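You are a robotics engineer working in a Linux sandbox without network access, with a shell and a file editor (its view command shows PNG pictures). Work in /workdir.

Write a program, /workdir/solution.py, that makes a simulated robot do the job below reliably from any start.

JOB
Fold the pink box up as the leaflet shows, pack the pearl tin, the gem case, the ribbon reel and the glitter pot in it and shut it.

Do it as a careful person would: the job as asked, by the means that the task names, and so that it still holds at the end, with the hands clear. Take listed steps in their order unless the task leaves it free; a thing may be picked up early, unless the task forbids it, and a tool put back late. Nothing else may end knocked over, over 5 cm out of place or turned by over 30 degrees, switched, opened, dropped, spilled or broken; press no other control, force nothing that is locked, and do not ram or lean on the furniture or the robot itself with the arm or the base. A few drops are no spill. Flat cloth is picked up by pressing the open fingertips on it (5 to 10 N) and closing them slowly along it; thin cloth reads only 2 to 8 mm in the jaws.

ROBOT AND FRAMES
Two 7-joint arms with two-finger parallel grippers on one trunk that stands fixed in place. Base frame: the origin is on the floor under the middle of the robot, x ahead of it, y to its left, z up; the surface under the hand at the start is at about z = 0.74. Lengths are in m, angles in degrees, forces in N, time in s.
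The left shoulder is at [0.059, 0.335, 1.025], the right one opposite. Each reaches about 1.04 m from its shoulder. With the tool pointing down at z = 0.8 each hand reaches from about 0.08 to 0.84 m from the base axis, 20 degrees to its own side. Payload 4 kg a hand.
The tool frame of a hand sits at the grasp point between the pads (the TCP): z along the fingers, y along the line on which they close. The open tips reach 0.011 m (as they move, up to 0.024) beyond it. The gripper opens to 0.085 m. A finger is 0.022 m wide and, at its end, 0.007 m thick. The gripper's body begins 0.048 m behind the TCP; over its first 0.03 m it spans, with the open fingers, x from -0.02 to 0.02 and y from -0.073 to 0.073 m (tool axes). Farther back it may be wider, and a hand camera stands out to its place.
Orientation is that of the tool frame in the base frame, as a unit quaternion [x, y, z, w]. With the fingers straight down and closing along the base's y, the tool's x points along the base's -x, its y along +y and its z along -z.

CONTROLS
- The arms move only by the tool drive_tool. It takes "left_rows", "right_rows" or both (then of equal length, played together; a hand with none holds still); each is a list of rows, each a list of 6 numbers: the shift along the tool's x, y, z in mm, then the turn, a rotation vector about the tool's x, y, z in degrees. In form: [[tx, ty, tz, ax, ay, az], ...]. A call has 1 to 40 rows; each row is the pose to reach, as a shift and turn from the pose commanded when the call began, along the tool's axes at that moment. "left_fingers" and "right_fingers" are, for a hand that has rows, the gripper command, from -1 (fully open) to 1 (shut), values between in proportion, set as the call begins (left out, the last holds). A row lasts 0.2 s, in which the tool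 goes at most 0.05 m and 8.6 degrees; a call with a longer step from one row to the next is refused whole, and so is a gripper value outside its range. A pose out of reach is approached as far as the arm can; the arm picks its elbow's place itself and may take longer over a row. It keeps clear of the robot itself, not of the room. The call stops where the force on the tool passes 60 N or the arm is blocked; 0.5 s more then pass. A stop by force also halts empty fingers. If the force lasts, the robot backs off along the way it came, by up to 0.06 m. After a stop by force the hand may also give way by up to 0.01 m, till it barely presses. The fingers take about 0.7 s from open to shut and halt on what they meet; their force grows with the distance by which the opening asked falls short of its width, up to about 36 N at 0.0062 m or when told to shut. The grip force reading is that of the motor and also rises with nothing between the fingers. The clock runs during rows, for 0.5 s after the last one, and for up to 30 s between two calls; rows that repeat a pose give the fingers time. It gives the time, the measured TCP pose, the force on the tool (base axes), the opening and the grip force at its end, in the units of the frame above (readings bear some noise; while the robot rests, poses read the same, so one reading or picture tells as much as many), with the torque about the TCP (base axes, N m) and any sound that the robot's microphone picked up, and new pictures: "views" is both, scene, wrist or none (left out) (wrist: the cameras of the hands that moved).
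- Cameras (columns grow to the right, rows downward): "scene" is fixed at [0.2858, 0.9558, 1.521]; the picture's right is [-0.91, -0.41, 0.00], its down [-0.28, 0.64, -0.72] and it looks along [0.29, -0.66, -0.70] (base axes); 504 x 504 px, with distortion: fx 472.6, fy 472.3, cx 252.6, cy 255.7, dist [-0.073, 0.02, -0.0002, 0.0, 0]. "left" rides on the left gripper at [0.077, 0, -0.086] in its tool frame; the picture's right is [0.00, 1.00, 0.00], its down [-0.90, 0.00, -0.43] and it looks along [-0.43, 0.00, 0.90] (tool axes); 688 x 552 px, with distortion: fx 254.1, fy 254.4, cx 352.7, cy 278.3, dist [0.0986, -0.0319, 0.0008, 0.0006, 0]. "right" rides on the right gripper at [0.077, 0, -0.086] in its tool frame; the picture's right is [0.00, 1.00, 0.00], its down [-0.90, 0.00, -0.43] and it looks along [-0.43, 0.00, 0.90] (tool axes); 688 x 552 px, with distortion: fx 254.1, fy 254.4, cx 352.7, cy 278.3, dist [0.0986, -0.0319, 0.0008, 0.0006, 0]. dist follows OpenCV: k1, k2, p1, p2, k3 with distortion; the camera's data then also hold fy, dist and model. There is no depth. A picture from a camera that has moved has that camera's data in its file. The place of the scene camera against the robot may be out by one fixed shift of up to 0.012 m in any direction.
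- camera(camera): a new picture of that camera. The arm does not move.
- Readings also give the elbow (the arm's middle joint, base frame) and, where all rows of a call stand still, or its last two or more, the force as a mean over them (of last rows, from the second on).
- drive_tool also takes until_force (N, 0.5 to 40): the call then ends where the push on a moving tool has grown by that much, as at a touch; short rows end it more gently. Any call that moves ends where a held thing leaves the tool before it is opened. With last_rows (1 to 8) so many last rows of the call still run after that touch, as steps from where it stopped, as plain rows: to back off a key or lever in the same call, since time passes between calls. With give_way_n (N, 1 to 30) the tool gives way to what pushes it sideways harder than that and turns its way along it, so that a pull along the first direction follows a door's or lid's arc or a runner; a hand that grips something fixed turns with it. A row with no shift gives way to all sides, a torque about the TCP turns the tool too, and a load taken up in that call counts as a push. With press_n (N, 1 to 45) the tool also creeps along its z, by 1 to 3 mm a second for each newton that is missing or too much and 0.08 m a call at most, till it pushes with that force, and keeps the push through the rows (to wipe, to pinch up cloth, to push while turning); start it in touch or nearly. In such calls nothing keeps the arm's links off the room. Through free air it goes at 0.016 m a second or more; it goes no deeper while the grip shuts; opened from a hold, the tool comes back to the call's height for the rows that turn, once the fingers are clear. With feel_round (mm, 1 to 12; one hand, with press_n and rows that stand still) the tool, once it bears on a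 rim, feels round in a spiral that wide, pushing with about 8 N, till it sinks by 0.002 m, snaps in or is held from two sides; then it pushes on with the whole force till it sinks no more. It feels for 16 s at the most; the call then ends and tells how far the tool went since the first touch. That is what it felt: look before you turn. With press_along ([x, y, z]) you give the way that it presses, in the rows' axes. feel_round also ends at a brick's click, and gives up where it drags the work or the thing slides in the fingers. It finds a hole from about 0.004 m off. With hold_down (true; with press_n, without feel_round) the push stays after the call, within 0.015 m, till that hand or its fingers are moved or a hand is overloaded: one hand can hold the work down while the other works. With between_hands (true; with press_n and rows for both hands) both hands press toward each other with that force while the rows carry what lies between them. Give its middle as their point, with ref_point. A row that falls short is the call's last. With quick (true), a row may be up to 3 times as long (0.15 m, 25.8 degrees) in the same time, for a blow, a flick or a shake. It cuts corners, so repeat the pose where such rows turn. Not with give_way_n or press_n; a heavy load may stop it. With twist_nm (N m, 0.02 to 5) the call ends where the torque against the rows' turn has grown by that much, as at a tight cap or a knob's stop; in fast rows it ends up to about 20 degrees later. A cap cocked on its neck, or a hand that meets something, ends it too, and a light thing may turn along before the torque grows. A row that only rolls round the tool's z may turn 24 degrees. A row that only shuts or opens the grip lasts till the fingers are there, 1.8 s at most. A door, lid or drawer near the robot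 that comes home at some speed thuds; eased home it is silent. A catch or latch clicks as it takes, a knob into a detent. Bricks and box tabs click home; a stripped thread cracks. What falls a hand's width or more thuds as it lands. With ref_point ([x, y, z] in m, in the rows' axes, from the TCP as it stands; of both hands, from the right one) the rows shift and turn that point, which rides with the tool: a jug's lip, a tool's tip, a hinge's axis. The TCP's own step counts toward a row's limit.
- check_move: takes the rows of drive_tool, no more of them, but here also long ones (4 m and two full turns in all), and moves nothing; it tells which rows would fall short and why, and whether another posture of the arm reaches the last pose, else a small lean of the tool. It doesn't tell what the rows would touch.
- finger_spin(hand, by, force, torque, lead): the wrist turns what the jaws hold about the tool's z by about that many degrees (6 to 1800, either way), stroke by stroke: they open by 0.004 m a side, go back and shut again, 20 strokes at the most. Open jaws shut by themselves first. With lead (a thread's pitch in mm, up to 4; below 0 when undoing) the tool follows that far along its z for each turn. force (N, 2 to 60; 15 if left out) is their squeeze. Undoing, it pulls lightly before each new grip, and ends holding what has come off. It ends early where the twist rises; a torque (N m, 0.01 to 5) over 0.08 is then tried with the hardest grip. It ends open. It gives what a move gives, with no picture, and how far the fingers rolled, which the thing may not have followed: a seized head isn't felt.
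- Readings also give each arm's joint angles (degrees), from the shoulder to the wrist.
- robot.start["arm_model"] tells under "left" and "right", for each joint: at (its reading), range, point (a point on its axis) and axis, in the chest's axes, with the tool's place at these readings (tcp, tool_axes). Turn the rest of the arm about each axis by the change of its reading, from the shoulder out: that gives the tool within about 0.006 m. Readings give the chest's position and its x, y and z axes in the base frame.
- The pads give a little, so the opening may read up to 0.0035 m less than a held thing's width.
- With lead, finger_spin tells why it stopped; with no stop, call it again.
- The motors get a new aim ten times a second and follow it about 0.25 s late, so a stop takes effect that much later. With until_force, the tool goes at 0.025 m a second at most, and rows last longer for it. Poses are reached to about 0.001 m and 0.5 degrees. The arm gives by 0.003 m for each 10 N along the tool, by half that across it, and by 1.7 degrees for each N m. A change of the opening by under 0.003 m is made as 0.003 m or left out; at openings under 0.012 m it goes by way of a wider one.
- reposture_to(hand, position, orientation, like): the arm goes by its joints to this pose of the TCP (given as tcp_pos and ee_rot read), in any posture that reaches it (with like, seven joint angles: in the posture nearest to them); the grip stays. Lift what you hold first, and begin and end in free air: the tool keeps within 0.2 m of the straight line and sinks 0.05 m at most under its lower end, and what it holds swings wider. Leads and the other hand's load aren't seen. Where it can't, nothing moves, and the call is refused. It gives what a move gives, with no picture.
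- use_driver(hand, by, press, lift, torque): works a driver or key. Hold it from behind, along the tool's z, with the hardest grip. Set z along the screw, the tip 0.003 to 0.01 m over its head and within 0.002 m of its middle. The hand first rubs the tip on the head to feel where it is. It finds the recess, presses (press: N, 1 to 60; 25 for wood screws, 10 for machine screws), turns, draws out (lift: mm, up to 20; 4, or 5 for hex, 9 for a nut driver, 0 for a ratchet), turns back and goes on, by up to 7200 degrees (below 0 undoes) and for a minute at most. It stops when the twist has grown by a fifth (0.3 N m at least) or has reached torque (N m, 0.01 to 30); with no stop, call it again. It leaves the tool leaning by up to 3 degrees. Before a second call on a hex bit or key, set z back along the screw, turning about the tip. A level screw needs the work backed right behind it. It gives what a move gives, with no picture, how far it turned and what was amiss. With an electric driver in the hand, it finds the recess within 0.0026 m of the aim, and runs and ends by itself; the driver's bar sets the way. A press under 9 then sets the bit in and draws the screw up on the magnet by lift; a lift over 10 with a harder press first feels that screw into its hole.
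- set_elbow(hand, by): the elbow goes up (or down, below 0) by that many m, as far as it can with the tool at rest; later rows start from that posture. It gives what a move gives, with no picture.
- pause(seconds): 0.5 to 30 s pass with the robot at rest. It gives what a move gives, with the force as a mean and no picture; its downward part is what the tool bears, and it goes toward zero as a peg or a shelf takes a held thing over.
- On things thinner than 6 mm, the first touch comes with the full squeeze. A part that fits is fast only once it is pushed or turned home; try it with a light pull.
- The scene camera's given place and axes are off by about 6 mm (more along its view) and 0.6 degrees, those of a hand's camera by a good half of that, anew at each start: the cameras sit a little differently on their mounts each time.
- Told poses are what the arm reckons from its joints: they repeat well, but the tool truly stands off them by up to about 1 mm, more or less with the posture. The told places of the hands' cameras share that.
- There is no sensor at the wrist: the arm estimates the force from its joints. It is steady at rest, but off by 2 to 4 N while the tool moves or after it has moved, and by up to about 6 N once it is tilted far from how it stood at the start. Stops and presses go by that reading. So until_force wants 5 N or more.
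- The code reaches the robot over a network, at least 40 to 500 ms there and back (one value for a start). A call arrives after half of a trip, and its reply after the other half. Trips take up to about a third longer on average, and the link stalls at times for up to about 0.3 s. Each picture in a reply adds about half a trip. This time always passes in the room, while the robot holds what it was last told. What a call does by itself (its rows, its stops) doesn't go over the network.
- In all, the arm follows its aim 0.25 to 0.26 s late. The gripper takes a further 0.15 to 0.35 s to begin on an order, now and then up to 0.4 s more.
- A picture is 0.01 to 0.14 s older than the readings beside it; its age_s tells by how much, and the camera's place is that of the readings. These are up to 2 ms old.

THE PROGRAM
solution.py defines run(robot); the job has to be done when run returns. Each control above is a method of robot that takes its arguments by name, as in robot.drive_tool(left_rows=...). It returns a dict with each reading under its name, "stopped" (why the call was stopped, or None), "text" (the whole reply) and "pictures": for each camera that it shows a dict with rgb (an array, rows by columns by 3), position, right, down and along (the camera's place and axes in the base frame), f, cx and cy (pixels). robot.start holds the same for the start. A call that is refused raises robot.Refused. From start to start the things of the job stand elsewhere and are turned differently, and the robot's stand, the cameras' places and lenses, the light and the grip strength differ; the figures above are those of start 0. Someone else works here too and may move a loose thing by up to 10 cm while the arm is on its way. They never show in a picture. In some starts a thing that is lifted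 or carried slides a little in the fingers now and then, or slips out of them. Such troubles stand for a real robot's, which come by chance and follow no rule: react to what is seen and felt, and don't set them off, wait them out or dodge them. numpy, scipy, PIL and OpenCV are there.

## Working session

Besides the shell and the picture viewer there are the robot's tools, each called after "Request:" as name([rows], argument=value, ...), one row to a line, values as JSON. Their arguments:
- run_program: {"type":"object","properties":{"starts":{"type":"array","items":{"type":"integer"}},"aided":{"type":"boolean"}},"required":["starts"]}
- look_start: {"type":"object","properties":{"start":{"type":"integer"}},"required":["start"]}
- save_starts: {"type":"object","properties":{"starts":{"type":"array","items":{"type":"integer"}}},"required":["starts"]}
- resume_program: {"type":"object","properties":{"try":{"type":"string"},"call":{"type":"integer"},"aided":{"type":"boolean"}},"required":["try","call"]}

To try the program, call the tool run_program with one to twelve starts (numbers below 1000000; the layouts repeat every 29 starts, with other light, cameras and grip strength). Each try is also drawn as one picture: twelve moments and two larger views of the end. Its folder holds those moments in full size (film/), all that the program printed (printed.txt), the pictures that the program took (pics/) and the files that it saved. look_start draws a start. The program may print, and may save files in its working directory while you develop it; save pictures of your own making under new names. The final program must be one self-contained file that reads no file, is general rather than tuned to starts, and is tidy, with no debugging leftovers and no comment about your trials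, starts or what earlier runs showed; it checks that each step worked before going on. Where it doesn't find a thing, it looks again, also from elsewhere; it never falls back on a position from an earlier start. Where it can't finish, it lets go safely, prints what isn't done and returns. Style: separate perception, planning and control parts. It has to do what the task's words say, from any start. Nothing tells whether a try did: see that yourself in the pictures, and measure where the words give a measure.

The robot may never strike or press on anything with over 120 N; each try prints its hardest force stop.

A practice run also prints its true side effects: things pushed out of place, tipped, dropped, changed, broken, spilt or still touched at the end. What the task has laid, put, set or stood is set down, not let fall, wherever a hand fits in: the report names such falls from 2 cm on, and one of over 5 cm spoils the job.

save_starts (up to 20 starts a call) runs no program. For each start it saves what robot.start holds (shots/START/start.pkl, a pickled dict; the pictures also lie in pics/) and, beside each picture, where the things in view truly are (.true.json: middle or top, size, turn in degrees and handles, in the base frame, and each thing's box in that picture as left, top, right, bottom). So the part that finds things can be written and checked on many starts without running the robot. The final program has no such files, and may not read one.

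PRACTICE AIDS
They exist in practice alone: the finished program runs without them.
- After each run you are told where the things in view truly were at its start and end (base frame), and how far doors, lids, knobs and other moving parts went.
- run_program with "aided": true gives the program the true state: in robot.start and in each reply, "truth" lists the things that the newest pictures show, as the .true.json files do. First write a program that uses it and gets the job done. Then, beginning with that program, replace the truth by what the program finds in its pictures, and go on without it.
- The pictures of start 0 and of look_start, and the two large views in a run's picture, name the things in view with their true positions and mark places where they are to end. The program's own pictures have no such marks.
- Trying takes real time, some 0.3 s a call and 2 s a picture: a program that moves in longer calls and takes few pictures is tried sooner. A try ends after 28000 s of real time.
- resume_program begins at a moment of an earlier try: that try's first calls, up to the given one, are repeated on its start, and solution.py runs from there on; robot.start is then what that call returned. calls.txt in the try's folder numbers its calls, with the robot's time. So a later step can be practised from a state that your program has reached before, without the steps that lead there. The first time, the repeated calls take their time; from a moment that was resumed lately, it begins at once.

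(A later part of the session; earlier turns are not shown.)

```bash
cd /workdir; cat src/d_track.py src/e_moves.py
```

```text
# ---------------------------------------------------------------------------- the supplies

def supply_pattern(supply):
    """Points on the rims of a supply's top and label with their inward normals, and points of its colour."""
    if supply.length == supply.width:
        circle = np.array([toward(azimuth)[:2] for azimuth in range(0, 360, 10)])
        outlines, coloured = [circle * supply.width / 2, circle * supply.label / 2], np.vstack([10 * circle, 19 * circle])
    else:
        corners = np.array(rectangle(-0.5, -0.5, 0.5, 0.5))
        outlines, coloured = [corners * (supply.length, supply.width), corners * supply.label], lattice(
            [-25, -21, 21, 25], np.arange(-16, 17, 4))
    rims, inward = (np.vstack(part) for part in zip(*(outline_points(outline, 1.5) for outline in outlines)))
    return rims, inward, coloured


def mean_over(image, offsets, weights):
    """For each cell of an image, the weighted mean of the cells at some offsets from it."""
    kernel = np.zeros((81, 81), np.float32)
    np.add.at(kernel, tuple(np.round(offsets + 40).astype(int).T), weights / len(offsets))
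    return cv2.filter2D(image, -1, kernel, borderType=cv2.BORDER_CONSTANT)


def match_supply(view, name, centre, span, headings, preference):
    """The best place for a supply within a span of a centre, and how well its rims show there."""
    supply, cells = SUPPLIES[name], np.arange(-span - 40, span + 41)
    points = at_height(lattice(centre[0] + cells, centre[1] + cells), TRAY_FLOOR + SUPPLY_HEIGHT)
    pixels = view.project(points).reshape(len(cells), len(cells), 2)
    light, red, blue = (view.sample(image, pixels) for image in view.tint())
    seen = view.sample(view.open, pixels) > 0.99
    slopes = np.array(np.gradient(cv2.GaussianBlur(np.log(light + 0.3), (0, 0), 1)))
    slopes *= seen / np.sqrt((slopes ** 2).sum(0) + 0.02 ** 2)
    colour = np.float32(ramp(np.hypot(red - supply.tint[0], blue - supply.tint[1]), 0.25, 0.08) * seen)
    colour = np.where(view.sample(view.rgb, pixels).max(2) > 240, np.maximum(colour, 0), colour)
    bonus, pattern, found = preference(points).reshape(seen.shape), supply_pattern(supply), []
    for heading in headings if supply.length > supply.width else [0]:
        rims, inward, coloured = (part @ turn(Z, heading)[:2, :2].T for part in pattern)
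        rim = sum(mean_over(slope, rims, normal) for slope, normal in zip(slopes, inward.T))
        tinted = mean_over(colour, coloured, 1.0)
        score = rim + 0.3 * tinted + bonus - (tinted < -0.3)
        cell = np.argmax(score)
        found.append((score.flat[cell], vec(*points[cell, :2], heading), rim.flat[cell] * (tinted.flat[cell] > -0.3)))
    return max(found, key=lambda entry: entry[0])[1:]


def find_supply(view, name, centre, span, tray, preference=lambda points: 0 * points[:, 0]):
    """A supply's place on the tray or beside it, with the heading of its long side, or None."""
    rough, _ = match_supply(view, name, centre, span, np.arange(0, 180, 30), preference)
    spot, rim = match_supply(view, name, rough, 5, rough[2] + np.arange(-21, 22, 1.5), preference)
    if not is_on_tray(tray, spot):
        spot[:2] += (spot - view.position)[:2] * TRAY_FLOOR / (view.position[2] - TRAY_FLOOR - SUPPLY_HEIGHT)
    return spot if rim > 0.55 else None


def find_supplies(view, box, tray):
    """The places of the supplies that show; two that look alike are told apart by their slots."""
    spots = {}

    def preference(name, points):
        def near(spot, distance):
            return np.hypot(*(points[:, :2] - spot[:2]).T) < distance

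        slots = sum(near(to_world(box, vec(*supply.slot, 0)), 18) * (0.2 if other == name else -0.2)
                    for other, supply in SUPPLIES.items())
        return slots - sum(2 * near(spot, 25) for spot in spots.values())

    for name in sorted(SUPPLIES, key=lambda name: -np.hypot(*SUPPLIES[name].tint)):
        spot = find_supply(view, name, 0.6 * tray + 0.4 * box, 310, tray, partial(preference, name))
        if spot is not None:
            spots[name] = spot
    return spots


def is_packed(box, spot):
    return np.all(np.abs(to_local(box, vec(*spot[:2], 0))[:2]) < [65, 80])


def is_on_tray(tray, spot):
    return np.abs(to_local(tray, vec(*spot[:2], 0))).max() < TRAY_HALF


# ==================================================================================== planning
#
# A plan maps the names of its phases to lists of moves in the box frame.

Move = namedtuple("Move", "control paths options")
PAD = 11.0
FEEL_DEPTH = 9.0
LIFTS = ("lift", "lift harder", "lift hardest")
SHUT_FINGERS = np.vstack([lattice([-PAD, PAD], [-5.3, 5.3], [0, -37]), lattice([-7, 7], [-12, 12], [-12, -41])])


def drive(hand, path, step=30, opening=None, **options):
    return Move("drive", {hand: path}, dict(options, step=step, openings={} if opening is None else {hand: opening}))


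def drive_both(left, right, step):
    return Move("drive", {"left": left, "right": right}, {"step": step})


def travel(poses, openings=None):
    """From the looking poses through free air; the fingers are shut unless told otherwise."""
    return Move("travel", {hand: [pose] for hand, pose in poses.items()},
                {"openings": {**dict.fromkeys(poses, 0), **(openings or {})}})


def fingers(hand, pose, opening):
    return drive(hand, [pose] * 4, opening=opening)


def grip(hand, pose, width=CARD):
    return Move("grip", {hand: [pose]}, {"width": width})


def hold_down(hand, pose, force):
    return Move("hold_down", {hand: [pose]}, {"force": force})


def let_go(hand, pose):
    return Move("let_go", {hand: [pose]}, {})


def straighten(hand, pose):
    return Move("straighten", {hand: [pose]}, {})


def dwell(seconds):
    return Move("dwell", {}, {"seconds": seconds})


def raised(pose, z):
    return vec(pose[0][0], pose[0][1], z), pose[1]


def shifted(pose, *shift):
    return pose[0] + shift, pose[1]


def backed(pose, distance):
    return pose[0] - distance * pose[1][:, 2], pose[1]


def plan_crease(name, angles, mover, hold, top, wait, camera_turn=0):
    """Lift a flat panel by its edge with the side of the shut fingers and bend it over to `top`."""
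    panel = PANELS[name]
    out = np.cross(Z, panel.axis)
    length = np.max((at_height(panel.outline, 0) - panel.hinge) @ out)
    hinge = panel.hinge + (200 * X if "wing" in name else 0)
    radius, axes, holder = 0.67 * length, tool(bearing(out) + camera_turn), OTHER[mover]

    def at(u, z):
        return hinge + (u + PAD) * out + z * Z, axes

    def lifting(a, squeeze):
        return at(length * cosd(a) - np.interp(a, [0, 15, 40], [squeeze, squeeze - 1, 6]), (length - 4) * sind(a) - 1.5)

    over = [at(radius * cosd(a) - 2 * sind(a), 1.5 + radius * sind(a) + 0.5 * cosd(a))
            for a in [*range(100, top - 4, 10), top]]
    now = angles.get(name, 0)
    outside = length * max(cosd(now), 0) + 12
    rising = [at(length * cosd(a) - 4, min(length * sind(a) - 8, radius))
              for a in np.arange(45 if now < 18 else now, 66, 5)]
    plan = {"reach": [travel({mover: at(outside, 100), holder: raised(hold, 100)})],
            "hold": [hold_down(holder, hold, 40)]}
    if now < 18:
        plan["feel"] = [drive(mover, [at(outside, 15), at(outside, 7)]),
                        drive(mover, [at(outside - 2, -2), at(outside - 12 - FEEL_DEPTH, -2)], 4)]
        for phase, squeeze in zip(LIFTS, (14, 17, 20)):
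            plan[phase] = [drive(mover, [lifting(a, squeeze) for a in (0, 0, 2, 4, 6, 8, 10, 13, 16, 20, 25, 30, 35, 40)], 5)]
        plan["withdraw"] = [drive(mover, [at(outside + 2, 35)])]
    else:
        plan["hold"].append(drive(mover, [at(outside, min(length * sind(now) - 10, radius))]))
    plan["fold"] = [drive(mover, rising + [at(3, radius + 4)] + over, 10), dwell(wait),
                    drive(mover, over[-2::-1] + [at(12, radius + 4), at(32, radius + 4), at(32, 100)]),
                    let_go(holder, raised(hold, 100))]
    return plan


def plan_side(side, angles, mover=None, camera_turn=0, holder_turn=0):
    away = -90 * SIGN[side]
    if camera_turn or holder_turn:
        hold = (vec(0, -60 * SIGN[side], 7.5), tool(away + holder_turn, 20, away))
    else:
        hold = (vec(0, -25 * SIGN[side], 7.5), tool(away, 15, away))
    return plan_crease(f"{side} side", angles, mover or side, hold, 152, 15, camera_turn)


def plan_wing(side, angles):
    away = -90 * SIGN[side]
    return plan_crease(f"{side} wing", angles, side, (vec(200, -25 * SIGN[side], 7.5), tool(away, 15, away)), 175, 5)


def plan_flap(angles):
    """The flap is only bent upright: its spring against the front wall is what keeps the lid shut."""
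    return plan_crease("flap", angles, "left", (vec(145, 0, 7.5), tool(-90, 20, 215)), 98, 0)


def plan_ear(side, end, angles):
    """Sweep an ear round its upright hinge into the box, far enough for it to stay there."""
    s, e, name = SIGN[side], -1 if end == "front" else 1, f"{side} {end} ear"
    top, wait = (150, 0) if end == "front" else (170, 15)
    axes, wall = tool(90 * s), f"{side} side"
    first = min(angles.get(name, 0) - 16, -36 if angles.get(name, 0) < 40 else 40)

    def pushing(a):
        point, panel = on_panel({wall: angles.get(wall, 90), name: a}, name, (108.2 * e, 92 * s, 0))
        tip, normal, push = vec(point[0], point[1], 13), panel[:, 2], unit(panel[:, 2] * [1, 1, 0])
        depth = np.max((tip + SHUT_FINGERS @ axes.T - point) @ normal) + CARD / 2
        return tip - push * depth / (push @ normal), axes

    sweep = [pushing(a) for a in np.linspace(first, top, 13)]
    hold = (vec(-25 * e, -30 * s, 7.5), tool(-90 * s, 15, -90 * s))
    back = [pushing(a) for a in range(top - 15, 70, -15)]
    return {"reach": [travel({side: raised(sweep[0], 100), OTHER[side]: raised(hold, 100)})],
            "hold": [hold_down(OTHER[side], hold, 32)],
            "fold": [drive(side, sweep[:1]), drive(side, sweep, 20), dwell(wait),
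                     drive(side, back + [raised(back[-1], 100)], 20), let_go(OTHER[side], raised(hold, 100))]}


def plan_front(angles):
    """Raise the front wall, crease the inner wall, roll it over the ears and press its tabs home."""
    hold, upright = (vec(42, 12, 11), tool(0, 27, 45)), tool(180)

    def at(x, z):
        return vec(x, 0, z), upright

    def lifting(a, radius):
        return at(-71.5 - PAD - radius * cosd(a), radius * sind(a) - 0.6)

    def gripping(*folds):
        tip, axes = on_panel(dict(zip(FRONT, folds)), "inner wall", (-141.2, 18, 0))
        return tip, axes @ turn(Z, 25) @ np.column_stack([Y, Z, X])

    def astride(x, z, tilt):
        """Open fingers, tilted back over the wall, with the leading fingertip at x, z."""
        along, down = vec(cosd(tilt), 0, sind(tilt)), vec(sind(tilt), 0, -cosd(tilt))
        return vec(x, 5, z) - 18 * along - PAD * sind(20) * down, turn(-Y, tilt) @ tool(90, 20, 270)

    def behind(a):
        x, _, z = on_panel(dict(zip(FRONT, (a, 2, 60))), "inner wall", (-150.2, 0, -1.5))[0]
        return astride(x, z, 48)

    scoop = backed(gripping(45, 0, 0), 13)
    rolling = [(-54, 68, 46), (-53, 60, 38), (-53, 52, 35), (-53, 44, 32), (-54, 36, 28), (-57, 28, 18),
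               (-61, 22, 8), (-64, 17, 0)]
    pinch, ridge = astride(-50.2, 20, 0), (vec(-67, 60, 66), tool(90, 35, 90))
    aside, over = (vec(-210, 0, 90), tool(90)), astride(-136, 122, 20)
    wall, _, inner = (angles.get(name, 0) for name in FRONT)
    first = over if inner > 30 else aside if wall > 10 else at(-195, 100)
    plan = {"reach": [travel({"left": raised(hold, 100), "right": first})], "hold": [hold_down("left", hold, 35)]}
    if inner <= 30 and wall <= 10:
        plan["feel"] = [drive("right", [at(-194, 15), at(-194, 7)]),
                        drive("right", [at(-192, -0.6), at(-182.5 + FEEL_DEPTH, -0.6)], 4)]
        plan["lift"] = [drive("right", [lifting(a, 93) for a in (4, 9, 14, 19)]
                              + [lifting(12, 94), lifting(5, 96), at(-186, 6), at(-190, 5), at(-190, -0.6)]
                              + [lifting(0, 93)] * 2 + [lifting(a, 94) for a in range(5, 61, 5)], 10),
                        drive("right", [at(-156, 70), at(-186, 40), at(-206, 40)], 15),
                        straighten("right", aside)]
    if inner <= 30:
        plan["grip"] = [drive("right", [shifted(scoop, *shift) for shift in
                                        ((-40, 0, 10), (-35, 0, -6), (-10, 0, -6), (0, 0, 0))], 20, opening=85),
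                        grip("right", gripping(45, 0, 0))]
        plan["miss"] = [fingers("right", gripping(45, 0, 0), 60),
                        drive("right", [backed(gripping(45, 0, 0), 60), aside])]
        plan["crease"] = [drive("right", [gripping(*folds) for folds in
                                          ((35, 10, 20), (20, 18, 55), (6, 22, 97), (25, 15, 65), (50, 10, 50))], 10),
                          fingers("right", gripping(50, 10, 50), 40),
                          drive("right", [backed(gripping(50, 10, 50), 55)], 20),
                          straighten("right", over)]
    plan["roll"] = [drive("right", [over, astride(-163, 54, 48)], opening=36),
                    drive("right", [behind(a) for a in (20, 35, 50, 65, 78)], 10),
                    drive("right", [astride(*via) for via in rolling], 4),
                    fingers("right", pinch, 0)]
    plan["lock"] = [let_go("left", raised(hold, 100)), drive("left", [raised(ridge, 95)]), hold_down("left", ridge, 35)]
    plan["squeeze"] = [fingers("right", pinch, 22), fingers("right", pinch, 0)]
    plan["leave"] = [fingers("right", raised(pinch, 24), 40), drive("right", [raised(pinch, 110)]),
                     let_go("left", raised(ridge, 110))]
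    return plan


def plan_back_wall(angles):
    """Raise the back wall by the lid's left wing, letting the grip turn once on the way."""
    hinge, tilt = vec(71.5, 0, 1.5), turn(X, angles.get("left wing", 100) - 90)
    grasp = vec(195, 82, 1.5) + 16 * tilt[:, 2]
    hold, now = (vec(-74, -55, 55), tool(180, 20, 235)), angles.get("back wall", 0)

    def at(a, lean, pull=0):
        swing = turn(-Y, a)
        return hinge + swing @ (grasp - hinge + pull * X), swing @ tilt @ tool(0, lean, 0)

    return {
        "reach": [travel({"left": shifted(at(now, 22), *(70 * turn(-Y, now) @ tilt[:, 2])), "right": raised(hold, 110)},
                         {"left": 30})],
        "hold": [hold_down("right", hold, 25)],
        "fold": [drive("left", [at(now, 22)]), grip("left", at(now, 22)),
                 drive("left", [at(a, 22, 1) for a in [*np.arange(now + 6, 61, 6), 50, 40, 30, 24]], 15),
                 fingers("left", at(24, 22), 14), drive("left", [at(24, 52)]), grip("left", at(24, 52)),
                 drive("left", [at(a, 52, 1) for a in [*range(30, 91, 6), 92]], 15), dwell(15),
                 drive("left", [at(a, 52) for a in (80, 70, 60, 52)], 15),
                 fingers("left", at(52, 52), 30), drive("left", [backed(at(52, 52), 70)]),
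                 let_go("right", raised(hold, 110))],
    }


def plan_packing(angles):
    """The poses over the supplies' slots, to choose the box's place by."""
    return {name: [drive("right", [(vec(*supply.slot, z), tool(0)) for z in (90, 10)], opening=supply.width)]
            for name, supply in SUPPLIES.items()}


def plan_supply(name, foot, heading):
    """Take a supply with the hand at a heading, carry it low over the side wall and set it into its slot."""
    supply = SUPPLIES[name]
    wide = supply.width + 16
    pick = foot + 7.5 * Z, tool(heading)
    held = backed(pick, fingertip_reach(wide) - fingertip_reach(supply.width))
    slot = vec(*supply.slot, CARD + held[0][2] - foot[2]), tool(0)
    return {
        "reach": [travel({"right": raised(pick, 75)}, {"right": wide})],
        "lower": [drive("right", [raised(pick, foot[2] + 28)]), drive("right", [pick], 5, until_force=12)],
        "grip": [grip("right", held, supply.width)],
        "lift": [drive("right", [raised(held, 72)], 15)],
        "carry": [drive("right", [(vec(supply.slot[0], min(foot[1], -130), 72), slot[1]), raised(slot, 72)], 20)],
        "set down": [drive("right", [raised(slot, 24)], 15), drive("right", [slot], 4, until_force=8)],
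        "release": [fingers("right", slot, supply.width + 6), drive("right", [raised(slot, 90)], 20)],
    }


def plan_shutting(angles):
    """The left hand swings the lid over and bears on it; the right tucks the flap in and presses."""
    hold = (vec(-62, -90, 54), tool(215, 28, 255))

    def on_lid(lid, distance, sink):
        return on_panel({"back wall": 90, "lid": lid}, "lid", (119.5 + distance, 20, sink - 1.5))[0]

    def pushing(lid, distance, lean, sink=1):
        axes = tool(0, lean, 0)
        return on_lid(lid, distance, sink) + PAD * axes[:, 0], axes

    def astride(lid, distance, lean, opening, sink=1, camera=90):
        """One fingertip on the lid, the other behind the back wall."""
        return on_lid(lid, distance, sink) + opening / 2 * vec(cosd(lean), 0, -sind(lean)), tool(camera, lean, 0)

    def tucking(lid, flap, lean, sink=0):
        axes = tool(180, lean, 180)
        point = on_panel({"back wall": 90, "lid": lid, "flap": flap}, "flap", (280.7, -15, sink - 1.5))[0]
        return point + PAD * axes[:, 0], axes

    now = angles.get("back wall", 40)
    raising = [(vec(80.5 + 181.2 * cosd(a), 20, 181.2 * sind(a) - 24), tool(0)) for a in np.linspace(now - 6, 85, 6)]
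    start = shifted(raising[0], 20, 0, 8)
    closing = [(10, 102, 1), (20, 95, 4), (28, 85, 9), (35, 75, 14), (43, 60, 20), (50, 48, 26), (55, 40, 30), (58, 36, 32)]
    tucks = [(64, 62, 0, 1), (64, 75, 0, 1), (64, 88, 3, 2), (64, 100, 6, 3), (65, 112, 8, 3), (69, 110, 8, 3),
             (73, 107, 8, 3), (76.5, 103, 8, 3)]
    first, last = tucking(64, 50, 0), tucking(76.5, 103, 8)
    press, shut = (vec(-49, -15, 48), tool(180)), astride(90, 31.5, 39, 42)
    return {
        "reach": [travel({"left": raised(start, 215), "right": raised(hold, 120)})],
        "hold": [hold_down("right", hold, 20)],
        "swing": [drive("left", [start]), drive("left", raising + [pushing(0, 107, 0, 0)], 20),
                  drive("left", [pushing(*via) for via in closing], 12),
                  drive("left", [astride(58, 36, 32, 0, camera=camera) for camera in (0, 45, 90)]),
                  fingers("left", astride(58, 32, 34, 0), 12),
                  drive("left", [astride(58, 32, 34, 20)] + [astride(58, 32, 34, 42)] * 3, opening=42),
                  drive("left", [astride(58, 32, 42, 44)]),
                  let_go("right", (vec(-100, -130, 100), hold[1]))],
        "tuck": [drive("left", [astride(64, 31.5, 39, 42, 2)], 10),
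                 drive("right", [shifted(first, -20, -80, 30), shifted(first, 0, 0, 25)]), drive("right", [first], 6),
                 drive_both([astride(lid, 31.5, 39, 42, 2 + sink) for lid, _, _, sink in tucks],
                            [tucking(*via) for via in tucks], 2),
                 drive("right", [shifted(last, -10, 0, 1), shifted(last, -25, 0, 10), shifted(last, -25, 0, 50)], 8)],
        "press": [drive("right", [shifted(press, 3, 0, 52)]), drive_both([shut], [press], 5)],
        "leave": [drive("left", [backed(shut, 40), shifted(backed(shut, 40), 0, 40, 80)], 20),
                  drive("right", [raised(press, 70), shifted(press, -60, -105, 92)], 15)],
    }


def wall_grip(side, angles, camera):
    """A pose that pinches a raised side wall."""
    tip, _ = on_panel(angles, f"{side} side", (10, 112 * SIGN[side], 0))
    return tip, tool(camera, 90 - angles[f"{side} side"], 90 * SIGN[side])
```

```bash
cd /workdir; cat src/f_place.py src/g_arms.py
```

```text
# ------------------------------------------------------------------- room for the arms and the box

SHOULDER = vec(59, 335, 285)
UPPER_ARM, FOREARM, WRIST_TO_TIP = 420.8, 314.3, 333.5
SWIVEL = 18
TRUNK_FRONT, ARM_GAP = 30, 120
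HAND_BALLS = np.array([(0, 0, -12, 14), (0, 0, -40, 18), (0, 36, -82, 28), (0, -36, -82, 28), (0, 0, -125, 46),
                       (80, 0, -122, 30), (0, 0, -185, 48), (61, 22, -205, 32), (61, -22, -205, 32),
                       (0, 0, -260, 48), (0, 0, -333, 55)], float)


def hand_balls(tip, axes):
    """Balls (x, y, z, radius) that cover a hand."""
    centres = tip[..., None, :] + HAND_BALLS[:, :3] @ np.swapaxes(axes, -1, -2)
    return np.concatenate([centres, np.broadcast_to(HAND_BALLS[:, 3:], centres.shape[:-1] + (1,))], -1)


def arm_posture(hand, tip, axes):
    """Joint angles, elbow and wrist that reach a world pose with the elbow up and a little outward."""
    s = SIGN[hand]
    shoulder, wrist = SHOULDER * [1, s, 1], tip - WRIST_TO_TIP * axes[..., 2]
    line = unit(wrist - shoulder)
    span = np.clip(np.linalg.norm(wrist - shoulder, axis=-1, keepdims=True), 120, UPPER_ARM + FOREARM - 1)
    up = unit(Z - line * line[..., 2:])
    along = (UPPER_ARM ** 2 - FOREARM ** 2 + span ** 2) / (2 * span)
    elbow = shoulder + along * line + np.sqrt(UPPER_ARM ** 2 - along ** 2) * (
        cosd(SWIVEL) * up + s * sind(SWIVEL) * np.cross(up, line))
    links = [np.broadcast_to(Z, elbow.shape), unit(elbow - shoulder), unit(wrist - elbow), axes[..., 2]]
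    pivots = [unit(np.cross(a, b)) for a, b in zip(links, links[1:])] + [-axes[..., 1]]
    joints = [-s * bearing(links[1])]
    for i in range(3):
        joints.append(np.degrees(np.arccos(np.clip(dot(links[i], links[i + 1]), -1, 1))))
        joints.append(s * np.degrees(np.arctan2(dot(np.cross(pivots[i], pivots[i + 1]), links[i + 1]),
                                                dot(pivots[i], pivots[i + 1]))))
    return np.stack(joints, -1), elbow, wrist


def world_pose(place, pose):
    """A pose of the box frame in the world, for one place or many."""
    place = np.asarray(place, float)
    tip = to_world(place, pose[0][None])[..., 0, :]
    return tip, np.swapaxes(to_world(place * [0, 0, 1], pose[1].T), -1, -2)


class Room:
    """What stands on the table besides the box, and the table's near edge."""

    def __init__(self, tray, easel, edge):
        self.tray, self.easel, self.edge = tray, easel, edge

    def foot(self, spot):
        """The middle of the foot of a supply at a place."""
        return vec(*spot[:2], TRAY_FLOOR * is_on_tray(self.tray, spot))

    def tray_gap(self, points):
        x, y, z = np.moveaxis(to_local(self.tray, points), -1, 0)
        return np.maximum(np.maximum(np.abs(x), np.abs(y)) - TRAY_HALF, z - TRAY_FLOOR - SUPPLY_HEIGHT)

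    def easel_gap(self, points):
        x, y, z = np.moveaxis(to_local(self.easel, points), -1, 0)
        run, _, rise = unit(EASEL_TOP)
        return np.max([z * run - x * rise, np.abs(y - EASEL_WIDTH / 2) - EASEL_WIDTH / 2,
                       z - EASEL_TOP[2], x - 2 * EASEL_TOP[0]], 0)

    def box_strain(self, places, angles):
        """By how many mm the box at each place falls short of a safe distance from things."""
        rim = box_points(angles, 40)
        rim = rim[np.unique(np.round(rim / 12), axis=0, return_index=True)[1]]
        points = to_world(places, rim)
        base = to_world(places, at_height(PANELS["base"].outline, 0))[..., 0].min(1)
        return np.max([12 - self.tray_gap(points).min(1), 22 - self.easel_gap(points).min(1),
                       (self.edge - base) / 4, (130 - points[..., 0].min(1)) / 2, np.zeros(len(places))], 0)

    def arm_strain(self, hand, tip, axes):
        """How far poses overstep the arm's limits or safe distances, and points along the arm."""
        joints, elbow, wrist = arm_posture(hand, tip, axes)
        balls = hand_balls(tip, axes)
        span = np.linalg.norm(wrist - SHOULDER * [1, SIGN[hand], 1], axis=-1)
        strain = np.max([span - 715, joints[..., 3] - 138, joints[..., 5] - 108, np.abs(joints[..., 6]) - 166,
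                         TRUNK_FRONT - wrist[..., 0],
                         8 - (self.tray_gap(balls[..., :3]) - balls[..., 3]).min(-1),
                         20 - (self.easel_gap(balls[..., :3]) - balls[..., 3]).min(-1), np.zeros(span.shape)], 0)
        shoulder = SHOULDER * [1, SIGN[hand], 1]
        line = [elbow + part * (end - elbow) for end in (shoulder, wrist) for part in (0.3, 0.65, 1)]
        line += [elbow, wrist + 80 * axes[..., 2]]
        return strain, np.stack(line, -2)

    def plan_strain(self, plan, places):
        """The worst strain of a plan's poses with the box at each place."""
        worst, lines, last = np.zeros(len(places)), {}, {}
        for move in (move for phase in plan.values() for move in phase):
            for hand, path in move.paths.items():
                for pose in path:
                    if hand in last and np.linalg.norm(pose[0] - last[hand][0]) < 25 \
                            and angle_between(pose[1], last[hand][1]) < 10:
                        continue
                    strain, lines[hand] = self.arm_strain(hand, *world_pose(places, pose))
                    worst, last[hand] = np.maximum(worst, strain), pose
                    if len(lines) == 2:
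                        gaps = np.linalg.norm(lines["left"][:, :, None] - lines["right"][:, None], axis=-1)
                        worst = np.maximum(worst, (ARM_GAP - gaps.min((1, 2))) / 2)
        return worst


def look_poses(room, place):
    """World poses from which the two cameras see the box slantwise from opposite sides."""
    heading = place[2] if abs(place[2]) < 25 else 0
    focus = np.clip(to_world(place, 55 * X), [380, -30, 0], [530, 240, 0])
    poses = {}
    for hand, s in SIGN.items():
        outward = heading + 90 * s
        tips = focus + 100 * toward(outward) + 196 * Z - lattice([0, 30, 60, 90], [0], [0])
        axes = tool(outward, 25, outward)
        gaps = room.easel_gap(hand_balls(tips, axes)[:, 0, :3])
        poses[hand] = (tips[np.argmax(np.minimum(gaps, 70))], axes)
    return poses


def survey_poses(place):
    """Three pairs of world poses over the blank, the cameras a quarter turn farther round in each."""
    middle = np.clip(to_world(place, 55 * X), [400, -20, 0], [490, 220, 0])
    return [{hand: (middle + 140 * s * Y + 265 * Z, tool(180 + s * azimuth)) for hand, s in SIGN.items()}
            for azimuth in (90, 180, 255)]


def packing_view(place, tray, viewpoint):
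    """One of several world poses from which the right camera sees the tray and the inside of the box."""
    share, ahead, height = ((0.6, 0, 170), (0.3, -20, 200), (0.9, -60, 210), (0.9, 70, 210))[viewpoint % 4]
    return vec(*(share * tray + (1 - share) * place)[:2], height) + ahead * X, tool(0)


def grip_heading(room, place, angles, name, spots):
    """The hand's heading in the box frame for taking a supply, clear of the box, the tray and the others."""
    supply, spot = SUPPLIES[name], spots[name]
    if supply.length > supply.width:
        return (spot[2] - place[2] + 90) % 180 - 90
    rim = outline_points(rectangle(-TRAY_HALF, -TRAY_HALF, TRAY_HALF, TRAY_HALF), 6)[0]
    around = np.vstack([to_world(place, box_points(angles, 8)), to_world(room.tray, at_height(rim, TRAY_RIM - 7))]
                       + [to_world(other, at_height(supply_pattern(SUPPLIES[key])[0], 14))
                          for key, other in spots.items() if key != name])
    finger = supply.width / 2 + 11
    half = np.array([(7, finger, -4, 5), (-7, finger, -4, 5), (0, 46, -45, 14), (0, 55, -80, 20), (80, 0, -122, 30)])
    balls = np.vstack([half, half * [1, -1, 1, 1]])

    def clearance(heading):
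        centres = room.foot(spot) + 7.5 * Z + balls[:, :3] @ tool(place[2] + heading).T
        return min(np.min(np.linalg.norm(centres[:, None] - around, axis=2) - balls[:, 3:]), 6)

    return max(sorted(range(-90, 91, 15), key=abs), key=clearance)


def park_pose(hand):
    return vec(360, 60 + 350 * SIGN[hand], 240), tool(60 * SIGN[hand])


def with_roll(hand, pose, roll):
    """The pose turned about the tool's own axis so that the last joint reads `roll`."""
    return pose[0], pose[1] @ turn(Z, SIGN[hand] * (roll - arm_posture(hand, *pose)[0][6]))


Slide = namedtuple("Slide", "hand pose route")


def plan_slide(room, place, angles, plans):
    """Slide the box by a side wall to where the first plan, and as far as may be the later ones, have room."""
    def line(start, low, high, step):
        return start + step * np.arange(np.floor(min(low - start, 0) / step), np.ceil(max(high - start, 0) / step) + 1)

    axes = [line(place[0], 330, 620, 15), line(place[1], -40, 380, 15), line(place[2], -40, 40, 5)]
    places = lattice(*axes)
    start = np.argmin(np.abs(places - place).sum(1))
    box = room.box_strain(places, angles)

    ends = np.flatnonzero((np.abs(places[:, 2]) < 31) & (box < box.min() + 6))
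    cost = 20 * (room.plan_strain(plans[0], places[ends]) + box[ends])
    ends, cost = ends[cost < cost.min() + 100], cost[cost < cost.min() + 100]
    cost += np.abs(places[ends, 2] + 5) / 8
    for rank, plan in enumerate(plans[1:]):
        cost += np.minimum(room.plan_strain(plan, places[ends]), 10) * 0.8 ** rank

    index = np.arange(len(places)).reshape([len(axis) for axis in axes])
    links = []
    for shift in lattice([-1, 0, 1], [-1, 0, 1], [-1, 0, 1])[14:].astype(int):
        a = index[tuple(slice(max(-d, 0), n - max(d, 0)) for d, n in zip(shift, index.shape))]
        b = index[tuple(slice(max(d, 0), n - max(-d, 0)) for d, n in zip(shift, index.shape))]
        links.append((a.ravel(), b.ravel(), np.full(a.size, np.linalg.norm(shift))))
    a, b, length = (np.concatenate(part) for part in zip(*links))

    best = (np.inf, None)
    for side in (side for side in HANDS if angles.get(f"{side} side", 0) > 60):
        for hand, camera in ((hand, camera) for hand in HANDS for camera in (0, 180)):
            pose = wall_grip(side, angles, camera)
            if room.arm_strain(hand, *world_pose(place, pose))[0] > 8:
                continue
            strain = np.maximum(box, room.arm_strain(hand, *world_pose(places, pose))[0])
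            toll = np.where(strain > max(10, strain[start] + 1), 1e4, 0.15 + strain ** 2 / 20)
            graph = sparse.csr_matrix((length * (toll[a] + toll[b]) / 2, (a, b)), (len(places), len(places)))
            distance, previous = dijkstra(graph, False, start, return_predecessors=True)
            total = cost + distance[ends] + (camera != 0) + (hand != side)
            if total.min() < min(best[0], 4e3):
                route = [ends[np.argmin(total)]]
                while route[-1] != start:
                    route.append(previous[route[-1]])
                best = (total.min(), Slide(hand, pose, places[route[::-1]]))
    return best[1]


def plan_first_side(room, place, side, angles):
    """The way to fold up a side that suits the blank where it lies, and its strain."""
    plans = [plan_side(side, angles, mover, camera_turn, holder_turn)
             for camera_turn in (0, 180) for holder_turn in (0, 90, -90) for mover in (side, OTHER[side])]
    strains = [room.plan_strain(plan, place[None])[0] + 0.2 * rank for rank, plan in enumerate(plans)]
    return plans[np.argmin(strains)], min(strains)


# ===================================================================================== control

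FULL_OPENING = 85.0


class OutOfReach(Trouble):
    """An arm cannot follow its path from the posture that it is in."""


def subdivide(starts, paths, step):
    """Rows along paths that are played together, none longer than `step` or turning too far."""
    rows = {hand: [starts[hand]] for hand in paths}
    for vias in zip(*paths.values()):
        legs = [(rows[hand], rows[hand][-1], via) for hand, via in zip(paths, vias)]
        need = max(max(np.linalg.norm(b[0] - a[0]) / step, angle_between(a[1], b[1]) / (8 if step > 20 else 6))
                   for _, a, b in legs)
        count = max(int(np.ceil(need - 1e-3)), 1)
        for row, a, b in legs:
            swing = Rotation.from_matrix(b[1] @ a[1].T).as_rotvec()
            row += [(a[0] + part * (b[0] - a[0]), cv2.Rodrigues(part * swing)[0] @ a[1])
                    for part in np.arange(1, count + 1) / count]
    return {hand: row[1:] for hand, row in rows.items()}


class Arms:
    """Moves the hands through world poses and keeps the latest readings."""

    def __init__(self, robot):
        self.robot, self.reading, self.clicks = robot, dict(robot.start), 0
        self.opening = {hand: self.width(hand) for hand in HANDS}
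        self.load = dict.fromkeys(HANDS, 0.0)
        self.aim = {hand: self.tcp(hand) for hand in HANDS}

    def call(self, control, **arguments):
        try:
            reply = getattr(self.robot, control)(**arguments)
        except self.robot.Refused as refusal:
            raise Trouble(f"{control} was refused: {refusal}")
        self.reading.update(reply)
        self.clicks += sum(line.count("click") for line in reply["text"].splitlines() if "heard" in line)
        return reply

    def width(self, hand):
        return 1000 * self.reading[f"{hand}_grip_width"]

    def force(self, hand):
        return np.array(self.reading[f"{hand}_ft_force"], float)

    def joints(self, hand):
        return np.array(self.reading[f"{hand}_joint angles"], float)

    def elbow(self, hand):
        return 1000 * np.array(self.reading[f"{hand}_elbow"], float) - TABLE

    def tcp(self, hand):
        return (1000 * np.array(self.reading[f"{hand}_tcp_pos"], float) - TABLE,
                Rotation.from_quat(self.reading[f"{hand}_ee_rot"]).as_matrix())

    def reach(self, hand):
        return fingertip_reach(max(self.opening[hand], self.load[hand]))

    def pose(self, hand):
        return backed(self.tcp(hand), -self.reach(hand))

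    def balls(self, hand):
        """Balls that cover a hand and its arm, as they stand."""
        balls, elbow = hand_balls(*self.pose(hand)), self.elbow(hand)
        arm = np.vstack([np.linspace(elbow, end, 6) for end in (balls[-1, :3], SHOULDER * [1, SIGN[hand], 1])])
        return np.vstack([balls, np.c_[arm, np.full(len(arm), 60.0)]])

    def sync(self, *hands):
        """Take the measured poses for the commanded ones."""
        self.aim.update({hand: self.tcp(hand) for hand in hands})

    def relative(self, hand, poses):
        origin, axes = self.aim[hand]
        return [np.r_[(p - origin) @ axes, Rotation.from_matrix(axes.T @ r).as_rotvec(degrees=True)].tolist()
                for p, r in poses]

    def drive(self, paths, step=30, openings=None, **options):
        """Drive along the paths; True if the move ended early at a touch that was asked for."""
        self.opening.update(openings or {})
        self.load.update({hand: 0.0 for hand in HANDS if self.opening[hand] > 0})
        options.update({f"{hand}_fingers": float(1 - 2 * min(opening / FULL_OPENING, 1))
                        for hand, opening in (openings or {}).items()})
        rows = {hand: [backed(pose, self.reach(hand)) for pose in path] for hand, path in paths.items()}
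        for _ in range(20):
            rows = subdivide(self.aim, rows, step)
            turned = np.max([[angle_between(self.aim[hand][1], r) for _, r in row] for hand, row in rows.items()], 0)
            count = min(40, np.argmax(np.r_[turned, 180] > 160))
            reply = self.call("drive_tool", **options,
                              **{f"{hand}_rows": self.relative(hand, row[:count]) for hand, row in rows.items()})
            self.aim.update({hand: row[count - 1] for hand, row in rows.items()})
            options = {key: value for key, value in options.items() if not key.endswith("fingers")}
            count = self.rows_done(reply, list(rows), count)
            if count is None:
                return True
            rows = {hand: row[count:] for hand, row in rows.items()}
            if not any(rows.values()):
                return False
        raise Trouble("a move makes no headway")

    def rows_done(self, reply, hands, count):
        """How many rows of a call need no repeating; None after a touch."""
        stop = reply["stopped"] or ""
        short = re.search(r"(\w+) hand out of reach.*row (\d+): .*short by ([\d.]+) m and ([\d.]+) deg", reply["text"])
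        if stop:
            self.sync(*hands)
            if "as was asked" in stop:
                return None
            if "held thing left" in stop and not any(self.load[hand] for hand in hands):
                return max(int(re.search(r"row (\d+)", stop)[1]) - 2, 0)
            raise (OutOfReach if "robot's body" in stop else Trouble)(stop.split(";")[0])
        if short:
            self.sync(*hands)
            if float(short[3]) > 0.008 or float(short[4]) > 6:
                raise OutOfReach(short[0])
            return int(short[2])
        return count

    def roll_angle(self, hand):
        """What the last joint would read here with the arm in its standard posture."""
        measured = self.joints(hand)[6]
        return measured + wrap(arm_posture(hand, *self.pose(hand))[0][6] - measured)

    def roll_for(self, poses):
        """Roll the hands where they are, as the poses will need it, and put strayed elbows back."""
        turns = {hand: SIGN[hand] * (np.clip(arm_posture(hand, *pose)[0][6], -160, 160) - self.roll_angle(hand))
                 for hand, pose in poses.items()}
        most = max(abs(angle) for angle in turns.values())
        calls = int(np.ceil(most / 170)) if most > 30 else 0
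        for _ in range(calls):
            count = int(np.ceil(most / calls / 22))
            self.call("drive_tool", **{f"{hand}_rows": [[0, 0, 0, 0, 0, float(angle * (i + 1) / count / calls)]
                                                        for i in range(count)] for hand, angle in turns.items()})
        self.sync(*poses)
        for hand in poses:
            self.restore_elbow(hand)

    def restore_elbow(self, hand):
        if np.linalg.norm(self.elbow(hand) - arm_posture(hand, *self.pose(hand))[1]) > 60:
            with suppress(Trouble):
                self.reposture(hand, self.pose(hand), self.roll_angle(hand))

    def reposture(self, hand, pose, roll=None):
        """Go to a pose by the joints, into the standard posture."""
        joints, (tcp, axes) = arm_posture(hand, *pose)[0], backed(pose, self.reach(hand))
        joints[6] = joints[6] if roll is None else roll
        self.call("reposture_to", hand=hand, position=((tcp + TABLE) / 1000).tolist(),
                  orientation=Rotation.from_matrix(axes).as_quat().tolist(), like=joints.tolist())
        self.sync(hand)

    def straighten(self, paths):
        """Go to a pose in free air and put a strayed elbow back there."""
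        self.drive(paths)
        self.restore_elbow(*paths)

    def travel(self, paths, openings=None):
        """From high over the table to the paths' ends."""
        self.roll_for({hand: path[-1] for hand, path in paths.items()})
        try:
            self.drive(paths, 40, openings)
        except OutOfReach:
            for hand, path in paths.items():
                self.reposture(hand, path[-1])
        self.sync(*paths)

    def come_back(self, poses):
        """Go to poses high over the table, and only there roll the hands."""
        try:
            self.drive({hand: [with_roll(hand, pose, np.clip(self.roll_angle(hand), -150, 150))]
                        for hand, pose in poses.items()}, 40, dict.fromkeys(poses, 0))
        except Trouble:
            self.withdraw(170)
        self.travel({hand: [pose] for hand, pose in poses.items()})

    def grip(self, paths, width):
        """Shut the fingers on a thing of a known width."""
        (hand, (pose,)), = paths.items()
        self.load[hand] = width
        self.drive({hand: [pose] * 4}, openings={hand: 0})
        self.check_grip(hand)

    def check_grip(self, hand):
        if not max(self.load[hand] - 5, 1) < self.width(hand) < self.load[hand] + 3:
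            raise Trouble(f"the {hand} fingers stand at {self.width(hand):.0f} mm and do not hold what they should")

    def hold_down(self, paths, force):
        """Set the fingertips down and keep them pressing."""
        (hand, (pose,)), = paths.items()
        self.drive(paths)
        self.drive({hand: [pose] * 4}, press_n=force, press_along=(-Z @ pose[1]).tolist(), hold_down=True)
        self.sync(hand)

    def let_go(self, paths):
        """End a press by rising straight up, then go on."""
        hand, = paths
        self.sync(hand)
        pose = self.pose(hand)
        self.drive({hand: [raised(pose, pose[0][2] + 40)]}, 20)
        self.sync(hand)
        self.drive(paths)

    def dwell(self, _, seconds):
        if seconds:
            self.call("pause", seconds=seconds)

    def withdraw(self, height):
        """Open what grips, and draw both hands out along their fingers and up to a height."""
        for hand in HANDS:
            self.sync(hand)
            pose, self.load[hand] = self.pose(hand), 0.0
            if pose[0][2] < height - 5:
                if self.width(hand) > 1.5:
                    self.drive({hand: [pose] * 3}, openings={hand: max(self.width(hand) + 8, 20)})
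                self.let_go({hand: [raised(backed(pose, 40), max(height, pose[0][2] + 40))]})
```

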